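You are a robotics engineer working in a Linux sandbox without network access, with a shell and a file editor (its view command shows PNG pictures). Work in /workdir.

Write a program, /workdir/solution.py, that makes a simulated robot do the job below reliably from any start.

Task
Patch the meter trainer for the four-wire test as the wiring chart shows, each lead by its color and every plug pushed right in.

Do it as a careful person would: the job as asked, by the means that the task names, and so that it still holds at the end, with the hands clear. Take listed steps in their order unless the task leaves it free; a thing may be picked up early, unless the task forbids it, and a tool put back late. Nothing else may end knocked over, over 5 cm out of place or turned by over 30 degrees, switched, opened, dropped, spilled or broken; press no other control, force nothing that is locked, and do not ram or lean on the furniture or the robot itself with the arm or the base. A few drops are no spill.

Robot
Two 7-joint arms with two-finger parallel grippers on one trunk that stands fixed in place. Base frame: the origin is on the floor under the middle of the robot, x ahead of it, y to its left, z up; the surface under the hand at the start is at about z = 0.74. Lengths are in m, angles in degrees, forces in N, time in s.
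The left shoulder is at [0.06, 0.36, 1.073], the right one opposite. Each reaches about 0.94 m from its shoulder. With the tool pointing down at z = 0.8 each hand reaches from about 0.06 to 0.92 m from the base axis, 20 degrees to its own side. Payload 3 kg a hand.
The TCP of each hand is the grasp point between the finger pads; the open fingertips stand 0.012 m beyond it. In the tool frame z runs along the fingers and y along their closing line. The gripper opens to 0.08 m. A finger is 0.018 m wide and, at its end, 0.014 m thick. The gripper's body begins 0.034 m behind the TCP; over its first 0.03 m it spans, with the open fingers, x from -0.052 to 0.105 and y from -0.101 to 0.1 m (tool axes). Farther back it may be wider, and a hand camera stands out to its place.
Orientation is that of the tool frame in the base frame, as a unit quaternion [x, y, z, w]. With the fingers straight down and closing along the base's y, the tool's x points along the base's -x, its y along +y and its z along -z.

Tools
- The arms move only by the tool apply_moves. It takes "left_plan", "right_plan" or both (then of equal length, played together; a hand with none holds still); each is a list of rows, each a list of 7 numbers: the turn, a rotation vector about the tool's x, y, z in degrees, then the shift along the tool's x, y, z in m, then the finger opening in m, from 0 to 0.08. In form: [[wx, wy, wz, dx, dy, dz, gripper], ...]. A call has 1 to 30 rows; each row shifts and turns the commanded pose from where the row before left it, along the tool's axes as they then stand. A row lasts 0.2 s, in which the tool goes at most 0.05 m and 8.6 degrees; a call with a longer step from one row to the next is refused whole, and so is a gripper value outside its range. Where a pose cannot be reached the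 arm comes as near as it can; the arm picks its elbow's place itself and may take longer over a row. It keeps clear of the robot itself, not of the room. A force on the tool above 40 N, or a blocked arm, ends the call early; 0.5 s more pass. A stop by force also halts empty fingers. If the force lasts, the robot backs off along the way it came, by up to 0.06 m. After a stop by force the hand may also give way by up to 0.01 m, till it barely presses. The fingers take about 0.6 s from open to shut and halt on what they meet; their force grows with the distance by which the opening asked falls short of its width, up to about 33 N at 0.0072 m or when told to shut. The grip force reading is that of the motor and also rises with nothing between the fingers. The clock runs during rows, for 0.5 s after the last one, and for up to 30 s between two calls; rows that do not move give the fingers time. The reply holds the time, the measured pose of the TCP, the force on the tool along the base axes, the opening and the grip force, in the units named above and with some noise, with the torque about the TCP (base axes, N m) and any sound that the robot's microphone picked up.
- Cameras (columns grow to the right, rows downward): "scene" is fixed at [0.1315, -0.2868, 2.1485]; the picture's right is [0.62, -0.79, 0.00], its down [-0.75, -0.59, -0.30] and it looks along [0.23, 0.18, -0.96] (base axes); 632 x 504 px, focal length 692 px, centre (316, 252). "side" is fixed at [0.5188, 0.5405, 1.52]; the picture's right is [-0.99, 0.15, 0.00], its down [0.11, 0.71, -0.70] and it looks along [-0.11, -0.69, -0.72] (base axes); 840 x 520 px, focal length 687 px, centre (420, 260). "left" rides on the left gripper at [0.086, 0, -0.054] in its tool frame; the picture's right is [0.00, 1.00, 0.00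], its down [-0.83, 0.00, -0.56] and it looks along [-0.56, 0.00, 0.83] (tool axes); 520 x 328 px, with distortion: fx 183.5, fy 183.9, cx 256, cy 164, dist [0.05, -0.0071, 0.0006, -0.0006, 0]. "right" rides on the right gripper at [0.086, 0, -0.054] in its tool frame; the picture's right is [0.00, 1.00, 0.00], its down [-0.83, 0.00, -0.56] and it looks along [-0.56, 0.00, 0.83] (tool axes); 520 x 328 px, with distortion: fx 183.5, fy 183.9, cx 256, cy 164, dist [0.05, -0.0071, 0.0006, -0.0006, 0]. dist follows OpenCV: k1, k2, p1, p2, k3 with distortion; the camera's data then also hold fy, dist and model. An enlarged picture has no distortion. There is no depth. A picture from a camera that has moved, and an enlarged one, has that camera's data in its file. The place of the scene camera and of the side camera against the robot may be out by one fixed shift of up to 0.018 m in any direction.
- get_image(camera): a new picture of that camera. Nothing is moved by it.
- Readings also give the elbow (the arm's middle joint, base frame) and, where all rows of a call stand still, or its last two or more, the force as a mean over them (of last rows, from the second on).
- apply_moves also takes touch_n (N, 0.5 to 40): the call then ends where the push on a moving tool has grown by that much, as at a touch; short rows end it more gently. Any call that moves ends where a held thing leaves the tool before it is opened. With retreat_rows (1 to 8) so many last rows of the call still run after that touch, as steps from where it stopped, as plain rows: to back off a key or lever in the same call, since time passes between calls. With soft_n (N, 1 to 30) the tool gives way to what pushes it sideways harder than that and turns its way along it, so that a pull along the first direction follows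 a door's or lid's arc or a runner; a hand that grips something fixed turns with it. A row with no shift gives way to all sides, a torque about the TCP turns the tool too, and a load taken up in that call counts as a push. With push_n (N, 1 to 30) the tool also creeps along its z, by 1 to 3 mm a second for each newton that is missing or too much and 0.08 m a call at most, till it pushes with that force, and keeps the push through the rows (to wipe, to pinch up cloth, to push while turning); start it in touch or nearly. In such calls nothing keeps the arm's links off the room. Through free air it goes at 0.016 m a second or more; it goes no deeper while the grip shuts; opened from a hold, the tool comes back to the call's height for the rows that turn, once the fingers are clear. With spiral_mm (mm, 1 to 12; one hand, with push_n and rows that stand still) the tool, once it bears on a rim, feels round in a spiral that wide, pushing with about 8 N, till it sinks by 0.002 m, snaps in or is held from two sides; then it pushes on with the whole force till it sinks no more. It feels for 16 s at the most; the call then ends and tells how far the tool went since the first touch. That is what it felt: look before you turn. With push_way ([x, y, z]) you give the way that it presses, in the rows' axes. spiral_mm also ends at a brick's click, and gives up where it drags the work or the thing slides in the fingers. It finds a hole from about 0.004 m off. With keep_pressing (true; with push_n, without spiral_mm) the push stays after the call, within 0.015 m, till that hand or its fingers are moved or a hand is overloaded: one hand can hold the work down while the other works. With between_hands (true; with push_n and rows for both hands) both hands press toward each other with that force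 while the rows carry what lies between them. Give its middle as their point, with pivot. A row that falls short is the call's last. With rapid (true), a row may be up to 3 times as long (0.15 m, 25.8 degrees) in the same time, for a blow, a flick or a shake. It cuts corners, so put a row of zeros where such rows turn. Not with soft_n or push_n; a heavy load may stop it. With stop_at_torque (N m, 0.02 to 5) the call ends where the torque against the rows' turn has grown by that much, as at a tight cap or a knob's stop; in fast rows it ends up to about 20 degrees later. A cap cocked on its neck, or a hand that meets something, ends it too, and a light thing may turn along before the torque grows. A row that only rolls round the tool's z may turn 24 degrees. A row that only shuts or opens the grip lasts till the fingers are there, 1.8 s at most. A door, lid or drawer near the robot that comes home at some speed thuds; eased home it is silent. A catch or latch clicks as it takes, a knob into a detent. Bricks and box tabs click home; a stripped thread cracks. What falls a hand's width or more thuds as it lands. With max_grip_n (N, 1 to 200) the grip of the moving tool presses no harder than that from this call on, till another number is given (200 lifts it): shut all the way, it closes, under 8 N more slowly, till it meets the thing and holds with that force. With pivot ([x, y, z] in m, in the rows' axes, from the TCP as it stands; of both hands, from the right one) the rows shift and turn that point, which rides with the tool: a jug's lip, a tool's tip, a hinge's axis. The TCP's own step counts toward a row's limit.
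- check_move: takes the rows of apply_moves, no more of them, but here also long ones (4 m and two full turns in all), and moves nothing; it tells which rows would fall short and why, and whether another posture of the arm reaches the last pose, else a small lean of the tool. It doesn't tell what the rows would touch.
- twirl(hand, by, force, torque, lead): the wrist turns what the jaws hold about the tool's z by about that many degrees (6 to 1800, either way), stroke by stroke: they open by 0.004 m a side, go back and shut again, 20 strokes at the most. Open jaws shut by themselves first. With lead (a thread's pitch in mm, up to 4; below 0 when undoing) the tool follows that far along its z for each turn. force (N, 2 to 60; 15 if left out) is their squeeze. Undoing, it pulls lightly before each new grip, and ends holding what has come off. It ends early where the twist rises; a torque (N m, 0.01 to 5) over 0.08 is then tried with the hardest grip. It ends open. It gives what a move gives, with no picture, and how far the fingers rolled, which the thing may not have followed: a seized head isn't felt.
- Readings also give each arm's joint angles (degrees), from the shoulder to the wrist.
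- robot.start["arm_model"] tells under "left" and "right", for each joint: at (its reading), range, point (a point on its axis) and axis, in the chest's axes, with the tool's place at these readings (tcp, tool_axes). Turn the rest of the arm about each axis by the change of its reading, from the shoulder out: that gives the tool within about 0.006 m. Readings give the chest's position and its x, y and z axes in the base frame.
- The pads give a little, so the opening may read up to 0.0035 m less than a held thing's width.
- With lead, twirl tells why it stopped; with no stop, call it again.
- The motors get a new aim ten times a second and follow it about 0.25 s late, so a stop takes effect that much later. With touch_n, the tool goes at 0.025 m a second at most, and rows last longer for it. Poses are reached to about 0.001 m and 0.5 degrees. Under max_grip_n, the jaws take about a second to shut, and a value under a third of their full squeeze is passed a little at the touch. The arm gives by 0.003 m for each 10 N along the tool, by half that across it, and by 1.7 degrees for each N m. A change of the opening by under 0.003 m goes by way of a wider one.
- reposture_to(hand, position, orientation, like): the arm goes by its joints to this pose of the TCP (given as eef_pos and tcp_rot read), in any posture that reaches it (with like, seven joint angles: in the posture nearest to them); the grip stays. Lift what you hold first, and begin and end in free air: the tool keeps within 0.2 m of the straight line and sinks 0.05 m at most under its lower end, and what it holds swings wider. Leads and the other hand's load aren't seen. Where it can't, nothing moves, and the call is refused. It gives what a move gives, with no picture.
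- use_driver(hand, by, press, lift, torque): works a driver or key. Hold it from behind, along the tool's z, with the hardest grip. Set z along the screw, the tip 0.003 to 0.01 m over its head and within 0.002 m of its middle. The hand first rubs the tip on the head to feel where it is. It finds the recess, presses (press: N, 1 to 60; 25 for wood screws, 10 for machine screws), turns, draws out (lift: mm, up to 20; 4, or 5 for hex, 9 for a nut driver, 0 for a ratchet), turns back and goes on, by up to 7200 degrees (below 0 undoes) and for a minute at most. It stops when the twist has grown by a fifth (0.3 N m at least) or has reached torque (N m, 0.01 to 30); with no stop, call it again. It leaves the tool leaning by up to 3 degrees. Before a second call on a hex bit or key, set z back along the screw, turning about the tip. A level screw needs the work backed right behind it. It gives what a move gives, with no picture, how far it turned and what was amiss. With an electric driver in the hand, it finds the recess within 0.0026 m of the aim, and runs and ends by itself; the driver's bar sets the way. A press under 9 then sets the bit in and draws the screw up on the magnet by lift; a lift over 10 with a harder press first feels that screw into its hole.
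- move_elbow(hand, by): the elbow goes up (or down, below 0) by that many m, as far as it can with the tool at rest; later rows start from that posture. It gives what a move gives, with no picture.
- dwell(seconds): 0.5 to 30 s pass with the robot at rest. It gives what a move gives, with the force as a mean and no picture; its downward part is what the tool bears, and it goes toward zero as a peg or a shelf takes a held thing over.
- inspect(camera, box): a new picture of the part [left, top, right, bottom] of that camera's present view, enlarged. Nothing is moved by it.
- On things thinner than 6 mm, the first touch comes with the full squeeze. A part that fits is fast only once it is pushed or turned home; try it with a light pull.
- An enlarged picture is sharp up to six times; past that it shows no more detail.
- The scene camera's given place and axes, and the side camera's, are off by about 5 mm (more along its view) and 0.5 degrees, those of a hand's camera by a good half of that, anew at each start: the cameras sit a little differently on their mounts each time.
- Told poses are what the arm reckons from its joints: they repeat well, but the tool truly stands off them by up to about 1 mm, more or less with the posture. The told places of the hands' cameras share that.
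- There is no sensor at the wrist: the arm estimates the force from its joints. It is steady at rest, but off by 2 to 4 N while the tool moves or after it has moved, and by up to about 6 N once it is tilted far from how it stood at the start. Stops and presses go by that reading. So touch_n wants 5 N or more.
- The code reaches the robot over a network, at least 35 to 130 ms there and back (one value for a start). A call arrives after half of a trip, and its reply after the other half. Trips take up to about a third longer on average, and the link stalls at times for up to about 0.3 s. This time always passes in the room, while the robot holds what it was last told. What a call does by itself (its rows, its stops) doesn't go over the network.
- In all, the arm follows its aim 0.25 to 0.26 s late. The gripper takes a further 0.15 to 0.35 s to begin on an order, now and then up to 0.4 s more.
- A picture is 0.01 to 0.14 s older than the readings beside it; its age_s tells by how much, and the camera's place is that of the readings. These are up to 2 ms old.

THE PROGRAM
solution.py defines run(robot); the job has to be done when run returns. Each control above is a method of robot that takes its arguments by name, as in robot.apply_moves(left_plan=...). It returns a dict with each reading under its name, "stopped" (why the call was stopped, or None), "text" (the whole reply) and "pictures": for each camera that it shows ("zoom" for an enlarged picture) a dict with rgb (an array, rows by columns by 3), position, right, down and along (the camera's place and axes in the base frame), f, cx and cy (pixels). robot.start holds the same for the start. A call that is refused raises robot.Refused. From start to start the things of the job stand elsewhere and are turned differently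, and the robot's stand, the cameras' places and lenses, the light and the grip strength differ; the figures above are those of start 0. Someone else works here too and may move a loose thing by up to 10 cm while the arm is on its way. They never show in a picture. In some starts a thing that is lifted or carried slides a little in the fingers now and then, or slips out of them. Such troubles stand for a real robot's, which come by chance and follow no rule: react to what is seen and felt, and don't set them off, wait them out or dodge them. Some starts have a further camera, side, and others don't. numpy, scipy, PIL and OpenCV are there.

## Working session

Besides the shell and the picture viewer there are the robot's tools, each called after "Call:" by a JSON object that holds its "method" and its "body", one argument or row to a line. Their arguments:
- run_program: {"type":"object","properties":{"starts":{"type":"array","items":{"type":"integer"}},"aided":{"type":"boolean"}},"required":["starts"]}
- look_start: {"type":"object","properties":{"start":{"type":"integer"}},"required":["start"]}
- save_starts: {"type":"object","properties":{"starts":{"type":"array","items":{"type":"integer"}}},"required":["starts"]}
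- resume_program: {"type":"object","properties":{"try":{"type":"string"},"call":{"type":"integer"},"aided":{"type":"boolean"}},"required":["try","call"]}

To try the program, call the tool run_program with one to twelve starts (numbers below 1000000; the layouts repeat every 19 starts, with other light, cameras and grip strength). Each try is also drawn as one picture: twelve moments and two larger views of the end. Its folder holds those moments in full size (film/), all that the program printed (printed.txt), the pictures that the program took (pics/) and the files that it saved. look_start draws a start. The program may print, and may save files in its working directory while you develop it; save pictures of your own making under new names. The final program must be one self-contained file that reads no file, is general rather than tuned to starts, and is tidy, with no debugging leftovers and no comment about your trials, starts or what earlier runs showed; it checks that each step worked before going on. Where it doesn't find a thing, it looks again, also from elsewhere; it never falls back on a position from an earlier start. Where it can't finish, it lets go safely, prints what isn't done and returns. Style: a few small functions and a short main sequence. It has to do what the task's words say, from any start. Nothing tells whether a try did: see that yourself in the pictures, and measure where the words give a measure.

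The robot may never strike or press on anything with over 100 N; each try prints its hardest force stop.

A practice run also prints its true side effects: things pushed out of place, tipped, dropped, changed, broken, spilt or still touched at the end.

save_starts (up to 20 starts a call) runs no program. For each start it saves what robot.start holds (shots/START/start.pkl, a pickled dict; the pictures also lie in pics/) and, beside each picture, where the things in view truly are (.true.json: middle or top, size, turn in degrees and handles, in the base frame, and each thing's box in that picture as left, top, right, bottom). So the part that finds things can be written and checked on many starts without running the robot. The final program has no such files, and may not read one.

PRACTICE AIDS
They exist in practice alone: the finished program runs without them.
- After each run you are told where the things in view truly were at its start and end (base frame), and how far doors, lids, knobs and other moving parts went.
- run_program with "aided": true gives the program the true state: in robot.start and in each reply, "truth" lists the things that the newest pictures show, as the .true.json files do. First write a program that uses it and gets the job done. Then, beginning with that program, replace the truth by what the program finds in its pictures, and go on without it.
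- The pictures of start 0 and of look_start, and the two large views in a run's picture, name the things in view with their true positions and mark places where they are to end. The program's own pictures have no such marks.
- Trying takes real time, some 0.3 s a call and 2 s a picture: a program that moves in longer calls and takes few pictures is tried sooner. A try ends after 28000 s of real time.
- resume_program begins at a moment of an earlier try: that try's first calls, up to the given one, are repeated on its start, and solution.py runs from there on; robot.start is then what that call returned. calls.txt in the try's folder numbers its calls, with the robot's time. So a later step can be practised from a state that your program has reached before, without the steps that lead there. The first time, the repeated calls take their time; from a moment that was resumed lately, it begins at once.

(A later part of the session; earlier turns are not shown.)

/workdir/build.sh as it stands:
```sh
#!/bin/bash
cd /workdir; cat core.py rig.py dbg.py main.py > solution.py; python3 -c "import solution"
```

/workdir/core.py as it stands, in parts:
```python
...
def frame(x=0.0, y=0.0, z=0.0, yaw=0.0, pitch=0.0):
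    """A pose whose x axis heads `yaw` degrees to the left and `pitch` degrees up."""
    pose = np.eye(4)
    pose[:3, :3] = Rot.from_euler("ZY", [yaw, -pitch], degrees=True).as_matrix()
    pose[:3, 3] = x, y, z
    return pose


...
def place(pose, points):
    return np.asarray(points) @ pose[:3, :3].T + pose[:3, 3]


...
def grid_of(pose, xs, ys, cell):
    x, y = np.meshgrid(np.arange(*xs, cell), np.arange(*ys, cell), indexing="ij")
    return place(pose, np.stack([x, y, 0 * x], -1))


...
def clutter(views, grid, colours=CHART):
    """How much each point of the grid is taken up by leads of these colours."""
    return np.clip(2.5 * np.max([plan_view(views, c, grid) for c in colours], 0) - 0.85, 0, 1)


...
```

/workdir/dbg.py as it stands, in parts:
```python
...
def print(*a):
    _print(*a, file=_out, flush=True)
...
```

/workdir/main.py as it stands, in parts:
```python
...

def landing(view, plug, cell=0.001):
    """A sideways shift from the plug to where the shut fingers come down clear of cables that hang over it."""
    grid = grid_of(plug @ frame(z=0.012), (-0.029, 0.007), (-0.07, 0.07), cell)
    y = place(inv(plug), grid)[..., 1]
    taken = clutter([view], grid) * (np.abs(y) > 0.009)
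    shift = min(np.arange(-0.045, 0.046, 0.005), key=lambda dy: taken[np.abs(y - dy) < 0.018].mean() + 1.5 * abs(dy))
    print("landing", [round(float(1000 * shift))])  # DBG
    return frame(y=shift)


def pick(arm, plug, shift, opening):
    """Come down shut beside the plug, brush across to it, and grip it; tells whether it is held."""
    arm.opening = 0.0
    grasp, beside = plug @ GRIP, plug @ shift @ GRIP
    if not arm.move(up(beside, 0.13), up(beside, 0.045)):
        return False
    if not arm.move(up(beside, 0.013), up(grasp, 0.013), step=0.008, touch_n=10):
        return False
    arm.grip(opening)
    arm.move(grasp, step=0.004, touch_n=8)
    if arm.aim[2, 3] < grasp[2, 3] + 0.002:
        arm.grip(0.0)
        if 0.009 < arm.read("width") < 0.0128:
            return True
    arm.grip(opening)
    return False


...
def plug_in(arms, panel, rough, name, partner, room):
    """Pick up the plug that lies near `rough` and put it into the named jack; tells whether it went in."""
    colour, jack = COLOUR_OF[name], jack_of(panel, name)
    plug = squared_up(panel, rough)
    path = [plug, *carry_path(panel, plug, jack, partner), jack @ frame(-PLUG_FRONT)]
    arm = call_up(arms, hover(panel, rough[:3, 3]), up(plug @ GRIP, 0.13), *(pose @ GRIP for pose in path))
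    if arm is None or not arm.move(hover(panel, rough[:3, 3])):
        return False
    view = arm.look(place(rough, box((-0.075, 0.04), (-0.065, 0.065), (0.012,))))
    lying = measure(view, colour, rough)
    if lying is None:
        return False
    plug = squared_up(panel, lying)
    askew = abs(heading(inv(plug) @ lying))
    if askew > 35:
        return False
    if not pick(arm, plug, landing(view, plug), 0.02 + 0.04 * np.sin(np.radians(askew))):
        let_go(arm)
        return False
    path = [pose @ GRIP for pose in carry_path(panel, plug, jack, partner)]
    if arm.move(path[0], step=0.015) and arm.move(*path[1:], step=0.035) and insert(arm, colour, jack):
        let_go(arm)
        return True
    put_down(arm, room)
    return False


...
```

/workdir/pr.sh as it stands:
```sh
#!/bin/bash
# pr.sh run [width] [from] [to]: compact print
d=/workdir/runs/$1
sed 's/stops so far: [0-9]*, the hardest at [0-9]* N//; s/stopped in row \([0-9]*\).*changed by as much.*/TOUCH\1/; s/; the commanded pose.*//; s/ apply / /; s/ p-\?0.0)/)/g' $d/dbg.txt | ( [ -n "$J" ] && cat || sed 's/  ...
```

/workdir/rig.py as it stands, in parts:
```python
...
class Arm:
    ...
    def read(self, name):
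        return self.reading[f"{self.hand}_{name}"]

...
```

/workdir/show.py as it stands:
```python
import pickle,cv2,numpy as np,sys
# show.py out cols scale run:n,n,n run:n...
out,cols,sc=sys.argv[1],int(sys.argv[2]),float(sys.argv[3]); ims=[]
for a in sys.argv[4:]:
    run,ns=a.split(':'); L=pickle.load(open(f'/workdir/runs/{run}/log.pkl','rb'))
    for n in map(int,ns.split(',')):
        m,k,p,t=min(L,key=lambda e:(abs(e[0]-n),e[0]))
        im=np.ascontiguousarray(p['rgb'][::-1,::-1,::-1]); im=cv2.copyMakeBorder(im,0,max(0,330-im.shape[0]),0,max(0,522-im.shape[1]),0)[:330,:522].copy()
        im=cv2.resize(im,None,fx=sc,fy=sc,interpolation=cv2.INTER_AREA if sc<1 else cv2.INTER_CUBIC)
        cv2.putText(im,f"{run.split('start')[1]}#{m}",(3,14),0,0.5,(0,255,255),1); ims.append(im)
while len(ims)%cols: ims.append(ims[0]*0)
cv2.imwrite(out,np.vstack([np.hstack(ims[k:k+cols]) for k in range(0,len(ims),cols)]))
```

View /workdir/tmp/a.png

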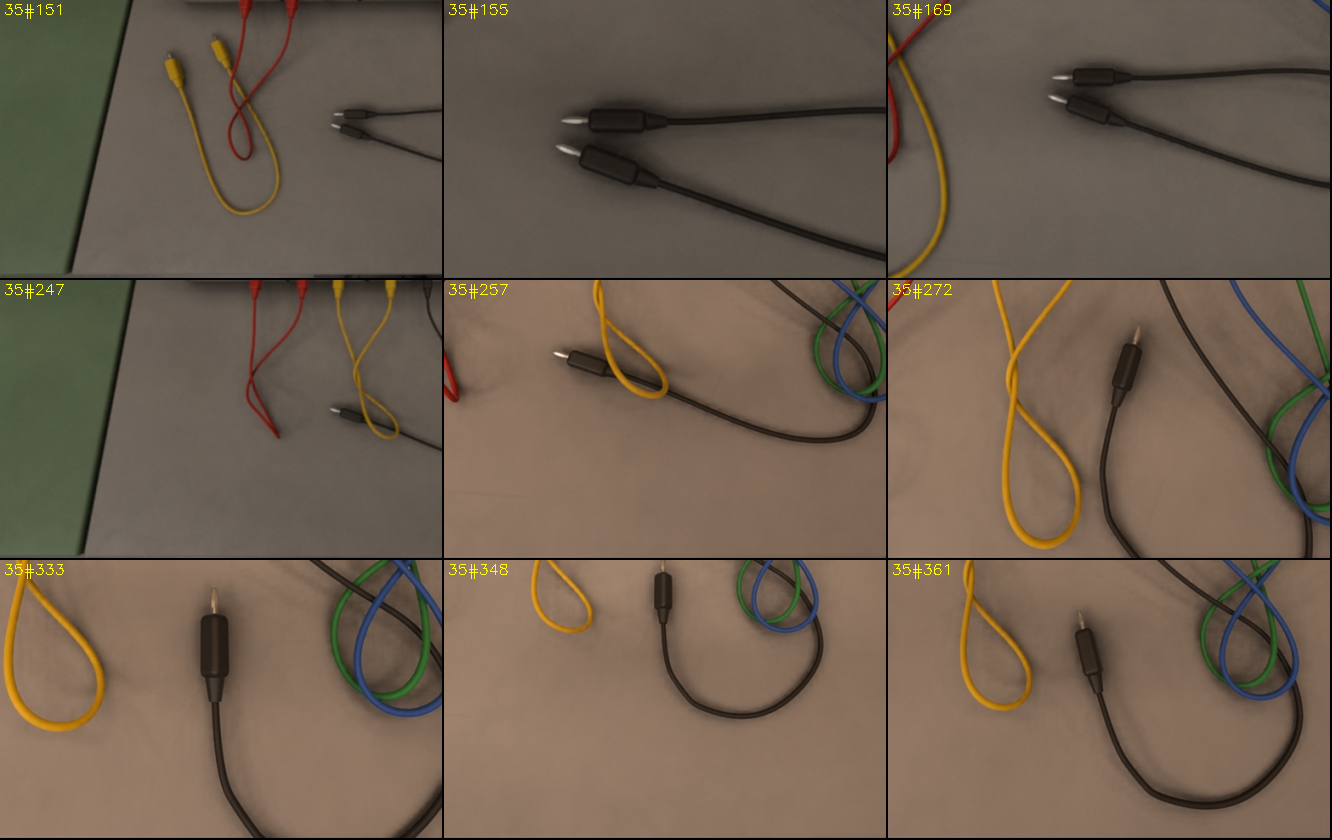

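```bash
cd /workdir; cat > tmp/ed.py <<'E'
class Ed:
    def __init__(s,f): s.f='/workdir/'+f; s.s=open(s.f).read()
    def rep(s,a,b):
        assert s.s.count(a)==1,(s.s.count(a),a)
        s.s=s.s.replace(a,b); s.save()
    def fn(s,name,new):
        i=s.s.index('\ndef %s('%name)+1; j=s.s.find('\n\n\n',i)
        if new.strip(): s.s=s.s[:i]+new.strip('\n')+(s.s[j:] if j>0 else '\n')
        else: s.s=s.s[:i]+s.s[j+3:]
        s.save()
    def save(s): open(s.f,'w').write(s.s)
E
PYTHONPATH=tmp python3 - <<'E'
from ed import Ed
m=Ed('main.py')
m.fn('landing','''
def landing(view, plug, cell=0.001):
    """A sideways shift to where the shut fingers come down clear of cables, and whether any lies right by the plug."""
    grid = grid_of(plug @ frame(z=0.012), (-0.029, 0.007), (-0.07, 0.07), cell)
    y = place(inv(plug), grid)[..., 1]
    taken = clutter([view], grid) * (np.abs(y) > 0.01)
    shift = min(np.arange(-0.045, 0.046, 0.005), key=lambda dy: taken[np.abs(y - dy) < 0.018].mean() + 1.5 * abs(dy))
    print("landing", [round(float(1000 * shift)), round(float(100 * taken[np.abs(y) < 0.016].mean()))])  # DBG
    return frame(y=shift), taken[np.abs(y) < 0.016].mean() > 0.015
''')
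m.rep("def pick(arm, plug, shift, opening):","def pick(arm, plug, opening, shift, crowded):")
m.rep('''        if 0.009 < arm.read("width") < 0.0128:''','''        if 0.009 < arm.read("width") < (0.0128 if crowded else 0.016):''')
m.rep("pick(arm, plug, landing(view, plug), 0.02 + 0.04 * np.sin(np.radians(askew)))","pick(arm, plug, 0.02 + 0.04 * np.sin(np.radians(askew)), *landing(view, plug))")
E
./build.sh
```

```text
(no output)
```

Call:
{"method": "run_program", "body": {
  "starts": [38,41,42,44,45,46,48,50],
  "aided": true
}}

```text
start 38: the program ran to its end; ended at 748 s after 562 calls; force stops 0; side effects: none; picture: runs/018_start38/film.png
truly, at the start (base frame, m): black patch lead middle [0.296, -0.057, 0.742]; black banana plug middle [0.411, -0.001, 0.746], turned -78.0 degrees; black banana plug middle [0.424, -0.059, 0.746], turned -78.0 degrees; red patch lead middle [0.319, -0.266, 0.744]; red banana plug middle [0.433, -0.222, 0.746], turned -86.0 degrees; red banana plug middle [0.45, -0.276, 0.746], turned -81.0 degrees; yellow patch lead middle [0.32, 0.078, 0.742]; yellow banana plug middle [0.436, 0.131, 0.746], turned -79.0 degrees; yellow banana plug middle [0.447, 0.072, 0.746], turned -79.0 degrees; blue patch lead middle [0.422, -0.488, 0.742]; blue banana plug middle [0.519, -0.405, 0.746], turned -63.0 degrees; blue banana plug middle [0.546, -0.459, 0.746], turned -63.0 degrees; green patch lead middle [0.369, -0.175, 0.744]; green banana plug middle [0.479, -0.108, 0.746], turned -70.0 degrees; green banana plug middle [0.495, -0.165, 0.746], turned -77.0 degrees; wiring chart middle [0.85, -0.182, 0.921], turned -103.0 degrees
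truly, at the end (base frame, m): black patch lead middle [0.446, -0.048, 0.76]; black banana plug middle [0.552, 0.078, 0.78], turned -90.0 degrees; black banana plug middle [0.552, -0.171, 0.78], turned -90.0 degrees; red patch lead middle [0.498, -0.08, 0.77]; red banana plug middle [0.551, 0.036, 0.78], turned 92.0 degrees; red banana plug middle [0.551, -0.021, 0.78], turned -89.0 degrees; yellow patch lead middle [0.432, -0.108, 0.758]; yellow banana plug middle [0.552, -0.064, 0.78], turned -90.0 degrees; yellow banana plug middle [0.552, -0.127, 0.78], turned -90.0 degrees; blue patch lead middle [0.432, -0.265, 0.756]; blue banana plug middle [0.552, -0.215, 0.78], turned -90.0 degrees; blue banana plug middle [0.552, -0.321, 0.78], turned -90.0 degrees; green patch lead middle [0.515, -0.234, 0.772]; green banana plug middle [0.551, -0.363, 0.78], turned 88.0 degrees; green banana plug middle [0.552, -0.259, 0.78], turned 90.0 degrees; feeder deck middle [0.63, 0.595, 0.759], turned -90.0 degrees

start 41: the program ran to its end; ended at 425 s after 321 calls; force stops 0; side effects: none; picture: runs/018_start41/film.png
truly, at the start (base frame, m): black patch lead middle [0.447, -0.005, 0.742]; black banana plug middle [0.558, 0.057, 0.746], turned -73.0 degrees; black banana plug middle [0.575, 0.0, 0.746], turned -74.0 degrees; red patch lead middle [0.435, -0.192, 0.742]; red banana plug middle [0.555, -0.15, 0.746], turned -84.0 degrees; red banana plug middle [0.561, -0.209, 0.746], turned -84.0 degrees; yellow patch lead middle [0.396, 0.157, 0.742]; yellow banana plug middle [0.518, 0.195, 0.746], turned -86.0 degrees; yellow banana plug middle [0.522, 0.135, 0.746], turned -86.0 degrees; blue patch lead middle [0.386, -0.307, 0.742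]; blue banana plug middle [0.506, -0.264, 0.746], turned -84.0 degrees; blue banana plug middle [0.512, -0.324, 0.746], turned -84.0 degrees; green patch lead middle [0.448, -0.092, 0.742]; green banana plug middle [0.569, -0.052, 0.746], turned -84.0 degrees; green banana plug middle [0.573, -0.112, 0.746], turned -87.0 degrees
truly, at the end (base frame, m): black patch lead middle [0.547, 0.006, 0.758]; black banana plug middle [0.652, 0.128, 0.78], turned -90.0 degrees; black banana plug middle [0.652, -0.121, 0.78], turned -90.0 degrees; red patch lead middle [0.539, 0.041, 0.77]; red banana plug middle [0.652, 0.086, 0.78], turned 68.0 degrees; red banana plug middle [0.652, 0.029, 0.78], turned -90.0 degrees; yellow patch lead middle [0.536, -0.056, 0.767]; yellow banana plug middle [0.652, -0.014, 0.78], turned -89.0 degrees; yellow banana plug middle [0.652, -0.077, 0.78], turned -63.0 degrees; blue patch lead middle [0.532, -0.22, 0.757]; blue banana plug middle [0.652, -0.165, 0.78], turned -90.0 degrees; blue banana plug middle [0.652, -0.271, 0.78], turned -90.0 degrees; green patch lead middle [0.54, -0.267, 0.77]; green banana plug middle [0.652, -0.209, 0.78], turned -90.0 degrees; green banana plug middle [0.652, -0.314, 0.78], turned -92.0 degrees; feeder deck middle [0.73, 0.645, 0.759], turned -90.0 degrees

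start 42: the program ran to its end; ended at 488 s after 358 calls; force stops 0; side effects: none; picture: runs/018_start42/film.png
truly, at the start (base frame, m): black patch lead middle [0.542, 0.013, 0.742]; black banana plug middle [0.663, 0.055, 0.746], turned -84.0 degrees; black banana plug middle [0.669, -0.005, 0.746], turned -84.0 degrees; red patch lead middle [0.507, -0.181, 0.743]; red banana plug middle [0.627, -0.136, 0.746], turned -83.0 degrees; red banana plug middle [0.634, -0.195, 0.746], turned -83.0 degrees; yellow patch lead middle [0.537, 0.207, 0.742]; yellow banana plug middle [0.66, 0.174, 0.746], turned -119.0 degrees; yellow banana plug middle [0.631, 0.121, 0.746], turned -119.0 degrees; blue patch lead middle [0.547, -0.231, 0.743]; blue banana plug middle [0.667, -0.273, 0.746], turned -123.0 degrees; blue banana plug middle [0.634, -0.323, 0.746], turned -123.0 degrees; green patch lead middle [0.54, -0.07, 0.742]; green banana plug middle [0.664, -0.038, 0.746], turned -89.0 degrees; green banana plug middle [0.664, -0.098, 0.746], turned -89.0 degrees
truly, at the end (base frame, m): black patch lead middle [0.599, 0.003, 0.753]; black banana plug middle [0.702, 0.128, 0.78], turned -89.0 degrees; black banana plug middle [0.702, -0.121, 0.78], turned -90.0 degrees; red patch lead middle [0.623, -0.008, 0.763]; red banana plug middle [0.702, 0.086, 0.78], turned 95.0 degrees; red banana plug middle [0.702, 0.029, 0.78], turned -90.0 degrees; yellow patch lead middle [0.58, -0.051, 0.76]; yellow banana plug middle [0.702, -0.014, 0.78], turned -90.0 degrees; yellow banana plug middle [0.702, -0.077, 0.78], turned -90.0 degrees; blue patch lead middle [0.627, -0.16, 0.767]; blue banana plug middle [0.702, -0.165, 0.78], turned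 90.0 degrees; blue banana plug middle [0.702, -0.271, 0.78], turned 89.0 degrees; green patch lead middle [0.596, -0.279, 0.758]; green banana plug middle [0.702, -0.209, 0.78], turned -90.0 degrees; green banana plug middle [0.702, -0.314, 0.78], turned -90.0 degrees; feeder deck middle [0.78, 0.645, 0.759], turned -90.0 degrees

start 44: the program ran to its end; ended at 579 s after 450 calls; force stops 0; side effects: none; picture: runs/018_start44/film.png
truly, at the start (base frame, m): black patch lead middle [0.343, -0.024, 0.744]; black banana plug middle [0.444, 0.06, 0.746], turned -66.0 degrees; black banana plug middle [0.463, 0.001, 0.746], turned -60.0 degrees; red patch lead middle [0.359, -0.268, 0.743]; red banana plug middle [0.467, -0.193, 0.746], turned -64.0 degrees; red banana plug middle [0.478, -0.245, 0.746], turned -67.0 degrees; yellow patch lead middle [0.368, 0.216, 0.742]; yellow banana plug middle [0.493, 0.241, 0.746], turned -93.0 degrees; yellow banana plug middle [0.49, 0.181, 0.746], turned -93.0 degrees; blue patch lead middle [0.37, -0.344, 0.743]; blue banana plug middle [0.494, -0.321, 0.746], turned -90.0 degrees; blue banana plug middle [0.493, -0.38, 0.746], turned -92.0 degrees; green patch lead middle [0.348, -0.092, 0.742]; green banana plug middle [0.473, -0.079, 0.746], turned -91.0 degrees; green banana plug middle [0.468, -0.138, 0.746], turned -98.0 degrees; wiring chart middle [0.83, -0.074, 0.921], turned -95.0 degrees
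truly, at the end (base frame, m): black patch lead middle [0.447, 0.01, 0.761]; black banana plug middle [0.552, 0.128, 0.78], turned -90.0 degrees; black banana plug middle [0.552, -0.121, 0.78], turned -90.0 degrees; red patch lead middle [0.484, -0.023, 0.771]; red banana plug middle [0.551, 0.086, 0.78], turned 91.0 degrees; red banana plug middle [0.551, 0.029, 0.78], turned -90.0 degrees; yellow patch lead middle [0.458, -0.095, 0.767]; yellow banana plug middle [0.551, -0.014, 0.78], turned -89.0 degrees; yellow banana plug middle [0.552, -0.077, 0.78], turned -90.0 degrees; blue patch lead middle [0.452, -0.193, 0.767]; blue banana plug middle [0.552, -0.271, 0.78], turned 89.0 degrees; blue banana plug middle [0.552, -0.165, 0.78], turned 90.0 degrees; green patch lead middle [0.488, -0.191, 0.767]; green banana plug middle [0.552, -0.314, 0.78], turned -88.0 degrees; green banana plug middle [0.552, -0.209, 0.78], turned -90.0 degrees; feeder deck middle [0.63, 0.645, 0.759], turned -90.0 degrees

start 45: the program ran to its end; ended at 439 s after 303 calls; force stops 0; side effects: none; picture: runs/018_start45/film.png
truly, at the start (base frame, m): black patch lead middle [0.569, 0.17, 0.742]; black banana plug middle [0.696, 0.185, 0.746], turned -97.0 degrees; black banana plug middle [0.689, 0.125, 0.746], turned -97.0 degrees; red patch lead middle [0.545, -0.159, 0.742]; red banana plug middle [0.652, -0.091, 0.746], turned -71.0 degrees; red banana plug middle [0.672, -0.147, 0.746], turned -71.0 degrees; yellow patch lead middle [0.563, 0.299, 0.742]; yellow banana plug middle [0.686, 0.331, 0.746], turned -89.0 degrees; yellow banana plug middle [0.687, 0.27, 0.746], turned -89.0 degrees; blue patch lead middle [0.51, -0.278, 0.742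]; blue banana plug middle [0.6, -0.188, 0.746], turned -59.0 degrees; blue banana plug middle [0.631, -0.239, 0.746], turned -59.0 degrees; green patch lead middle [0.562, 0.024, 0.742]; green banana plug middle [0.69, 0.022, 0.746], turned -104.0 degrees; green banana plug middle [0.675, -0.036, 0.746], turned -104.0 degrees
truly, at the end (base frame, m): black patch lead middle [0.645, 0.097, 0.76]; black banana plug middle [0.751, 0.228, 0.78], turned -90.0 degrees; black banana plug middle [0.752, -0.021, 0.78], turned -91.0 degrees; red patch lead middle [0.637, 0.137, 0.772]; red banana plug middle [0.752, 0.186, 0.78], turned -90.0 degrees; red banana plug middle [0.752, 0.129, 0.78], turned -90.0 degrees; yellow patch lead middle [0.636, 0.042, 0.769]; yellow banana plug middle [0.752, 0.086, 0.78], turned -90.0 degrees; yellow banana plug middle [0.752, 0.023, 0.78], turned 80.0 degrees; blue patch lead middle [0.633, -0.133, 0.758]; blue banana plug middle [0.752, -0.065, 0.78], turned -90.0 degrees; blue banana plug middle [0.752, -0.171, 0.78], turned -90.0 degrees; green patch lead middle [0.644, -0.144, 0.761]; green banana plug middle [0.752, -0.214, 0.78], turned -90.0 degrees; green banana plug middle [0.752, -0.109, 0.78], turned -90.0 degrees

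start 46: the program ran to its end; ended at 351 s after 272 calls; force stops 0; side effects: none; picture: runs/018_start46/film.png
truly, at the start (base frame, m): black patch lead middle [0.414, 0.114, 0.742]; black banana plug middle [0.538, 0.146, 0.746], turned -89.0 degrees; black banana plug middle [0.538, 0.086, 0.746], turned -89.0 degrees; red patch lead middle [0.375, -0.029, 0.743]; red banana plug middle [0.497, 0.007, 0.746], turned -88.0 degrees; red banana plug middle [0.5, -0.054, 0.746], turned -87.0 degrees; yellow patch lead middle [0.428, 0.324, 0.742]; yellow banana plug middle [0.548, 0.283, 0.746], turned -123.0 degrees; yellow banana plug middle [0.516, 0.232, 0.746], turned -123.0 degrees; blue patch lead middle [0.427, -0.241, 0.742]; blue banana plug middle [0.526, -0.162, 0.746], turned -65.0 degrees; blue banana plug middle [0.552, -0.216, 0.746], turned -65.0 degrees; green patch lead middle [0.452, 0.027, 0.742]; green banana plug middle [0.588, 0.053, 0.746], turned -92.0 degrees; green banana plug middle [0.562, -0.007, 0.746], turned -84.0 degrees; wiring chart middle [0.952, 0.077, 0.921], turned -106.0 degrees
truly, at the end (base frame, m): black patch lead middle [0.546, 0.105, 0.76]; black banana plug middle [0.652, 0.228, 0.78], turned -90.0 degrees; black banana plug middle [0.652, -0.021, 0.78], turned -90.0 degrees; red patch lead middle [0.532, 0.172, 0.757]; red banana plug middle [0.652, 0.186, 0.78], turned -90.0 degrees; red banana plug middle [0.652, 0.129, 0.78], turned -90.0 degrees; yellow patch lead middle [0.536, 0.042, 0.769]; yellow banana plug middle [0.652, 0.086, 0.78], turned -90.0 degrees; yellow banana plug middle [0.652, 0.023, 0.78], turned 69.0 degrees; blue patch lead middle [0.531, -0.119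, 0.759]; blue banana plug middle [0.652, -0.065, 0.78], turned -90.0 degrees; blue banana plug middle [0.652, -0.171, 0.78], turned -90.0 degrees; green patch lead middle [0.54, -0.168, 0.769]; green banana plug middle [0.652, -0.109, 0.78], turned -90.0 degrees; green banana plug middle [0.652, -0.214, 0.78], turned -113.0 degrees; feeder deck middle [0.73, 0.745, 0.759], turned -90.0 degrees

start 48: the program ran to its end; ended at 541 s after 407 calls; force stops 1, the hardest at 46 N; side effects: none; picture: runs/018_start48/film.png
truly, at the start (base frame, m): black patch lead middle [0.5, -0.057, 0.743]; black banana plug middle [0.599, 0.029, 0.746], turned -61.0 degrees; black banana plug middle [0.62, -0.026, 0.746], turned -62.0 degrees; red patch lead middle [0.522, -0.317, 0.742]; red banana plug middle [0.631, -0.25, 0.746], turned -72.0 degrees; red banana plug middle [0.65, -0.307, 0.746], turned -72.0 degrees; yellow patch lead middle [0.534, 0.179, 0.742]; yellow banana plug middle [0.655, 0.137, 0.746], turned -123.0 degrees; yellow banana plug middle [0.623, 0.087, 0.746], turned -123.0 degrees; blue patch lead middle [0.557, -0.486, 0.742]; blue banana plug middle [0.644, -0.392, 0.746], turned -57.0 degrees; blue banana plug middle [0.677, -0.443, 0.746], turned -57.0 degrees; green patch lead middle [0.49, -0.138, 0.743]; green banana plug middle [0.597, -0.078, 0.746], turned -75.0 degrees; green banana plug middle [0.621, -0.128, 0.746], turned -74.0 degrees
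truly, at the end (base frame, m): black patch lead middle [0.623, -0.09, 0.769]; black banana plug middle [0.701, 0.077, 0.78], turned -88.0 degrees; black banana plug middle [0.701, -0.171, 0.78], turned -90.0 degrees; red patch lead middle [0.596, -0.014, 0.779]; red banana plug middle [0.702, 0.036, 0.78], turned 91.0 degrees; red banana plug middle [0.702, -0.021, 0.78], turned -90.0 degrees; yellow patch lead middle [0.586, -0.091, 0.768]; yellow banana plug middle [0.702, -0.064, 0.78], turned -90.0 degrees; yellow banana plug middle [0.702, -0.127, 0.78], turned 73.0 degrees; blue patch lead middle [0.592, -0.249, 0.753]; blue banana plug middle [0.701, -0.215, 0.78], turned -90.0 degrees; blue banana plug middle [0.702, -0.321, 0.78], turned -90.0 degrees; green patch lead middle [0.629, -0.246, 0.771]; green banana plug middle [0.702, -0.259, 0.78], turned -90.0 degrees; green banana plug middle [0.702, -0.364, 0.78], turned 90.0 degrees; feeder deck middle [0.78, 0.595, 0.759], turned -90.0 degrees

start 50: the program ran to its end; ended at 331 s after 266 calls; force stops 0; side effects: none; picture: runs/018_start50/film.png
truly, at the start (base frame, m): black patch lead middle [0.311, 0.003, 0.743]; black banana plug middle [0.422, 0.066, 0.746], turned -74.0 degrees; black banana plug middle [0.438, 0.009, 0.746], turned -76.0 degrees; red patch lead middle [0.327, -0.176, 0.742]; red banana plug middle [0.454, -0.187, 0.746], turned -109.0 degrees; red banana plug middle [0.435, -0.244, 0.746], turned -109.0 degrees; yellow patch lead middle [0.327, 0.219, 0.742]; yellow banana plug middle [0.454, 0.231, 0.746], turned -98.0 degrees; yellow banana plug middle [0.446, 0.172, 0.746], turned -98.0 degrees; blue patch lead middle [0.341, -0.267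, 0.742]; blue banana plug middle [0.467, -0.289, 0.746], turned -114.0 degrees; blue banana plug middle [0.443, -0.344, 0.746], turned -114.0 degrees; green patch lead middle [0.374, -0.052, 0.743]; green banana plug middle [0.502, -0.056, 0.746], turned -104.0 degrees; green banana plug middle [0.486, -0.114, 0.746], turned -105.0 degrees; wiring chart middle [0.841, -0.019, 0.921], turned -101.0 degrees
truly, at the end (base frame, m): black patch lead middle [0.446, 0.006, 0.761]; black banana plug middle [0.552, 0.128, 0.78], turned -90.0 degrees; black banana plug middle [0.551, -0.121, 0.78], turned -90.0 degrees; red patch lead middle [0.445, 0.034, 0.776]; red banana plug middle [0.552, 0.086, 0.78], turned 90.0 degrees; red banana plug middle [0.552, 0.029, 0.78], turned -90.0 degrees; yellow patch lead middle [0.436, -0.055, 0.769]; yellow banana plug middle [0.552, -0.014, 0.78], turned -90.0 degrees; yellow banana plug middle [0.552, -0.077, 0.78], turned -159.0 degrees; blue patch lead middle [0.432, -0.212, 0.758]; blue banana plug middle [0.552, -0.165, 0.78], turned -90.0 degrees; blue banana plug middle [0.552, -0.271, 0.78], turned -90.0 degrees; green patch lead middle [0.486, -0.289, 0.776]; green banana plug middle [0.551, -0.209, 0.78], turned -90.0 degrees; green banana plug middle [0.552, -0.314, 0.78], turned -90.0 degrees; feeder deck middle [0.63, 0.645, 0.759], turned -90.0 degrees
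```

```bash
cd /workdir; python3 dig.py 018_start38 018_start41 018_start42 018_start44 018_start45 018_start46 018_start48 018_start50 | grep -v -E "L[-0-9,]* w1[01]\.[0-9] (w1[01]\.[0-9] )?held\[[^]]*\]0\.[3-9][0-9]* snap d[0-9.]* (~ REP )?seat-?0\.[0-9]/0\.[0-9]* OK" | grep -v "^panel"
```

```text
== 018_start38
#106 gre S- (0) y-10.0 fit0.66 L10,,9 T8
#120 gre S- (1) y-10.0 cable0.78/0.022 DRAW
#133 gre COM (0) y-80.0 fit0.66 L-10,,15 T8
#147 gre COM (1) y-80.0 cable0.94/0.027 DRAW w1.8
#161 gre COM (0) y10.0 fit0.76 L0,,0
#172 gre COM (1) y10.0 cable0.99/0.006 DRAW w1.8
#185 CHECK seat-2.5/0.07 seat-0.2/0.64 seat-0.1/0.62 seat-0.0/0.0 seat-0.0/0.0 seat-2.5/0.07 seat0.4/0.72 seat-0.0/0.0 seat0.5/0.74 seat-0.0/0.0
#216 gre COM (0) y-0.0 fit0.7 L0,,0 w11.0 REP
#236 gre S- (0) y50.0 fit0.74 L-10,,13 T8
#250 gre S- (2) y50.0 fit0.69 L-45,,8 w11.2 held[0.1 0.0 p-0.0]0.04 REP
#271 gre COM (0) y10.0 fit0.76 L0,,0 w11.2 held[0.0 0.9 p-0.3]0.17 T22 d8.0 d7.3 seat6.9/0.66 w10.8 snap d12.9 seat0.4/0.75 OK
#305 gre S- (0) y-10.0 fit0.77 L0,,0 w11.0 REP
#325 gre S- (0) y-30.0 fit0.59 L0,,4 w11.2 held[0.0 -0.3 p0.2]0.04 REP
#374 bla I- (0) y10.0 fit0.79 L0,,0 w11.0 REP
#393 CHECK seat-2.5/0.07 seat0.4/0.67 seat0.8/0.68 seat-0.0/0.0 seat-0.0/0.0 seat-2.6/0.15 seat0.4/0.65 seat-0.2/0.75 seat0.4/0.73 seat0.4/0.75
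#424 bla I- (0) y10.0 fit0.78 L0,,0 w11.0 REP
#530 CHECK seat-0.2/0.67 seat0.6/0.66 seat1.3/0.68 seat0.1/0.65 seat0.0/0.65 seat0.2/0.67 seat0.4/0.69 seat-0.0/0.75 seat0.5/0.74 seat0.6/0.75
END 10
== 018_start41
#61 red + (0) y-29.4 fit0.8 L-10,,12 T8
#75 red + (1) y-29.4 cable0.87/0.003 DRAW w2.2
#111 blu S+ (0) y10.6 fit0.8 L0,,0
#122 blu S+ (1) y10.6 cable1.0/0.002 DRAW
#288 CHECK seat-0.0/0.62 seat-0.0/0.61 seat0.0/0.61 seat-0.3/0.72 seat-0.3/0.72 seat0.0/0.62 seat0.5/0.74 seat-0.1/0.75 seat0.4/0.73 seat0.1/0.72
END 10
== 018_start42
#151 blu S+ (0) y-89.9 fit0.74 L-10,,18 T8
#165 blu S+ (1) y-89.9 cable0.93/0.006 DRAW w3.0
#180 blu V (0) y0.1 fit0.77 L-10,,16 T8
#194 blu V (1) y0.1 cable0.84/0.012 DRAW T10 w2.6
#230 blu S+ (0) y0.1 fit0.72 L5,,4 w11.5 held[-0.0 0.2 p-0.2]0.08 REP
#325 CHECK seat0.5/0.56 seat0.0/0.66 seat0.3/0.67 seat0.5/0.64 seat0.1/0.71 seat0.2/0.59 seat0.5/0.74 seat0.1/0.76 seat0.5/0.74 seat0.0/0.74
END 10
== 018_start44
#103 gre COM (0) y-30.2 fit0.79 L0,,0 w11.2 REP
#123 gre COM (0) y-0.2 fit0.65 L0,,0 w15.8 REP
#196 blu S+ (0) y-60.2 fit0.69
#203 blu S+ (1) y-60.2 cable0.77/0.069 DRAW w2.8
#240 blu S+ (0) y-20.2 fit0.73 L40,,16 T10 w18.9
#274 blu S+ (1) y-20.2 cable1.0/0.04 DRAW w2.2 thud
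#287 CHECK seat0.2/0.53 seat0.9/0.67 seat0.9/0.67 seat-0.1/0.66 seat0.0/0.0 seat1.6/0.51 w11.2 T22 d12.3 d13.3 seat0.1/0.55 seat-0.0/0.0 seat0.1/0.75 seat0.6/0.74 seat0.0/0.74
#331 yel I+ (0) y69.8 fit0.76 L10,,10 w11.2 held[0.2 1.1 p-0.2]0.29 snap d9.5 seat-0.2/0.73 OK
#353 blu S+ (0) y79.8 fit0.78
#360 blu S+ (1) y79.8 cable0.8/0.06 DRAW T10
#373 blu S+ (2) y79.8 fit0.78
#380 blu S+ (3) y79.8 cable0.86/0.021 DRAW T10 w2.8
#418 CHECK seat-0.0/0.54 seat0.8/0.68 seat0.9/0.68 seat0.7/0.75 seat-0.1/0.72 seat0.3/0.56 seat0.7/0.73 seat0.1/0.76 seat0.7/0.74 seat0.0/0.74
END 10
== 018_start45
#249 CHECK seat0.8/0.64 seat0.1/0.64 seat0.2/0.62 seat0.2/0.66 seat0.0/0.68 seat2.8/0.54 w11.0 T22 d10.7 d10.9 seat-1.3/0.46 ~ REP ~ ~ REP ~ seat0.6/0.74 seat-0.2/0.73 seat0.3/0.75 seat-0.0/0.73
END 10
== 018_start46
#239 CHECK seat0.4/0.61 seat0.7/0.64 seat0.6/0.62 seat0.1/0.65 seat-0.4/0.6 seat0.3/0.61 seat0.5/0.73 seat-0.1/0.75 seat0.5/0.73 seat-0.3/0.76
END 10
== 018_start48
#171 gre COM (0) y-0.1 fit0.73 L10,,3 w11.2 LOST thud REP
#188 gre COM (0) y-50.1 fit0.55 L-45,,13
#203 gre COM (0) y-30.1 fit0.62 L-40,,18 T8
#267 gre COM (1) y-40.1 cable0.79/0.008 DRAW T10
#280 gre COM (0) y129.9 fit0.32
#287 gre COM (0) y-30.1 fit0.4
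#291 CHECK seat0.7/0.6 seat0.5/0.65 seat0.4/0.65 seat-0.4/0.73 seat-0.5/0.75 seat-0.8/0.54 seat1.4/0.75 seat0.4/0.75 seat0.5/0.73 seat-0.0/0.0
#326 gre COM (1) y-100.1 cable0.52/0.01 DRAW T10 w2.8 STOP#341
#361 CHECK seat-0.9/0.51 seat0.5/0.65 seat0.4/0.65 seat-0.2/0.72 seat-0.3/0.75 seat-0.3/0.42 seat1.5/0.74 seat2.1/0.74 w11.2 T22 d13.5 STOP#394 d14.2 seat-0.2/0.73 seat0.5/0.75 seat-0.2/0.73
END 10
== 018_start50
#147 gre COM (0) y20.1 fit0.78 L0,,0 w11.0 thud held[2.0 1.0 p4.2]0.83 snap d16.0 seat-0.2/0.73 OK
#169 bla I- (0) y-79.9 fit0.61 L0,,7 w11.5 held[0.2 0.1 p-5.2]0.35 T22 d9.3 snap d13.4 seat-0.6/0.66 OK
#234 CHECK seat0.3/0.54 seat0.0/0.66 seat0.2/0.62 seat0.2/0.65 seat-0.1/0.64 seat0.6/0.61 seat0.3/0.75 seat0.5/0.73 seat0.3/0.75 seat-0.1/0.74
END 10
```

```bash
cd /workdir; sed -i 's/ | ( \[ -n/ | sed "s\/head pan, tilt: \\[[^]]*\\]\/\/" | ( [ -n/' pr.sh; for r in "227 231" "316 320" "385 389" "435 439"; do J=1 ./pr.sh 018_start38 200 $r; echo; done; for r in "114 118" "134 138"; do J=1 ./pr.sh 018_start44 200 $r; echo; done; J=1 ./pr.sh 018_start48 330 182 184; J=1 ./pr.sh 018_start48 330 340 342; python3 show.py tmp/a.png 3 0.85 018_start38:16,39,62,85,107,217,272,351,531
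```

```text
   #227 t284 r [0.4404, -0.1502, 0.795] F[-0.3, 1.5, 0.4] w0.011 J[-100, -31, 142, 158, 11, -23, 41]  
   #228 t288 r [0.4989, -0.3673, 0.8113] F[0.2, 0.9, 2.8] w0.011 J[-4, 22, 3, 161, 0, -33, -2]  
   #229 t291 r [0.4657, -0.1032, 0.7988] F[1.1, -1.4, 2.3] w0.011 J[43, 30, 8, 142, 65, -29, -18]  
   #230 t294 r [0.4472, -0.1028, 0.7629] F[1.8, 1.7, 4.1] w0.011 J[49, 36, 2, 144, 52, -31, -2] {'touch_n': 8} 
   #231 t295 r [0.4465, -0.1036, 0.7618] F[0.6, 1.5, 1.9] w0.022 J[49, 36, 2, 145, 52, -31, -2]  

   #316 t439 r [0.5125, -0.1107, 0.7939] F[0.2, 0.0, -0.7] w0.011 J[-34, 47, 60, 135, -111, 50, 118]  
   #317 t441 r [0.4464, -0.2534, 0.9536] F[1.1, 2.7, 0.0] w0.011 J[-105, 46, 111, 163, -94, 42, 82]  
   #318 t444 r [0.4959, -0.2609, 0.7987] F[-0.7, 0.4, 3.6] w0.011 J[-63, 43, 63, 147, -127, 36, 106]  
   #319 t447 r [0.4761, -0.2609, 0.7629] F[0.0, 0.3, 1.6] w0.011 J[-67, 56, 62, 149, -135, 46, 104] {'touch_n': 8} 
   #320 t448 r [0.4758, -0.2612, 0.763] F[-1.3, 1.1, 1.4] w0.022 J[-67, 55, 62, 149, -135, 46, 104]  

   #385 t555 r [0.3955, -0.0591, 0.7937] F[0.7, 0.4, 0.9] w0.011 J[-38, 58, 70, 148, -124, 59, 112]  
   #386 t557 r [0.3949, -0.1457, 0.8932] F[-0.9, 1.1, 0.4] w0.011 J[-70, 54, 96, 161, -106, 62, 106]  
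   #387 t561 r [0.444, -0.1152, 0.7987] F[-0.1, -0.2, 0.9] w0.011 J[-81, -49, 113, 149, -53, -27, 105]  
   #388 t563 r [0.424, -0.1156, 0.7628] F[-1.1, 0.5, 2.4] w0.011 J[-82, -52, 121, 152, -37, -29, 95] {'touch_n': 8} 
   #389 t564 r [0.424, -0.1156, 0.7628] F[-0.7, 0.5, 2.3] w0.022 J[-82, -52, 121, 152, -37, -29, 95]  

   #435 t601 r [0.4054, -0.1163, 0.7945] F[0.5, 0.7, 0.0] w0.011 J[-51, 64, 73, 154, -126, 67, 111]  
   #436 t602 r [0.4047, -0.1548, 0.8929] F[-0.1, 0.4, 0.8] w0.011 J[-71, 62, 94, 162, -109, 68, 102]  
   #437 t606 r [0.4586, -0.0622, 0.7988] F[0.4, -0.8, 2.2] w0.011 J[-88, -40, 123, 143, -48, -14, 98]  
   #438 t608 r [0.438, -0.0615, 0.7621] F[0.5, 0.9, 3.0] w0.011 J[-84, -48, 126, 145, -36, -19, 95] {'touch_n': 8} 
   #439 t610 r [0.438, -0.0615, 0.7622] F[0.0, 0.6, 2.8] w0.022 J[-84, -48, 126, 145, -36, -19, 95]  

   #114 t147 r [0.4914, -0.0227, 0.7947] F[-0.4, -0.2, 0.0] w0.0112 J[-31, 85, 78, 129, -120, 92, 118]  
   #115 t150 r [0.4465, -0.2274, 0.9722] F[-0.6, 0.4, -0.9] w0.0112 J[-87, 82, 105, 162, -103, 80, 79]  
   #116 t153 r [0.495, -0.1055, 0.7998] F[-0.6, 0.0, 0.4] w0.0112 J[-46, 65, 71, 140, -121, 63, 106]  
   #117 t155 r [0.476, -0.1066, 0.7618] F[1.3, 0.0, 0.5] w0.0112 J[-43, 66, 66, 140, -126, 64, 110] {'touch_n': 8} 
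   #118 t157 r [0.4759, -0.1067, 0.7617] F[0.2, 0.1, -0.1] w0.0223 J[-43, 66, 66, 140, -126, 64, 110]  

   #134 t182 r [0.4683, -0.1333, 0.7944] F[-0.5, -0.2, -0.6] w0.0158 J[-45, 50, 66, 145, -120, 51, 112]  
   #135 t185 r [0.4471, -0.2565, 0.9728] F[-0.9, 2.0, -0.7] w0.0158 J[-103, 56, 112, 163, -92, 52, 77]  
   #136 t188 r [0.3762, -0.1654, 0.8795] F[0.1, 0.2, 0.5] w0.0158 J[-90, 17, 114, 163, -102, 27, 119]  
   #137 t189 r [0.3762, -0.1654, 0.8796] F[0.6, -0.3, 0.3] w0.0158 J[-90, 17, 114, 163, -102, 27, 119] {'touch_n': 8} 
   #138 t190 r [0.3762, -0.1654, 0.8796] F[0.3, -0.5, 0.3] w0.0217 J[-90, 17, 114, 163, -102, 27, 119]  

   #182 t254 r [0.628, -0.1727, 0.7932] F[0.9, -1.2, 0.5] w0.0112 J[34, 36, -10, 130, 24, -14, -2]  
   #183 t256 r [0.5981, -0.202, 0.9733] F[1.2, -1.9, 0.6] w0.0 J[95, 15, -74, 142, 18, 7, 7]  heard: thud | stopped in row 9 (right hand): the held thing left the tool
   #184 t257 r [0.598, -0.199, 0.9739] F[0.8, -0.8, 0.8] w0.022 J[95, 15, -74, 142, 18, 7, 7]  
   #340 t462 r [0.5509, -0.2428, 0.9181] F[1.0, 0.9, -2.4] w0.0216 J[-16, 7, 29, 136, -5, 38, -29]  
   #341 t464 r [0.5788, -0.2056, 1.001] F[-1.7, -1.3, 0.2] w0.0216 J[-10, 13, 27, 112, -3, 72, 7]   | stopped in row 6 (right hand): the force on the tool passed its limit at 46 N (the readings are from after the stop)
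loose gre1.30@35/7/-30
----- 7 green VOLTMETER COM (0.6469 -0.2286 0.7460 y-30.1) 0
```

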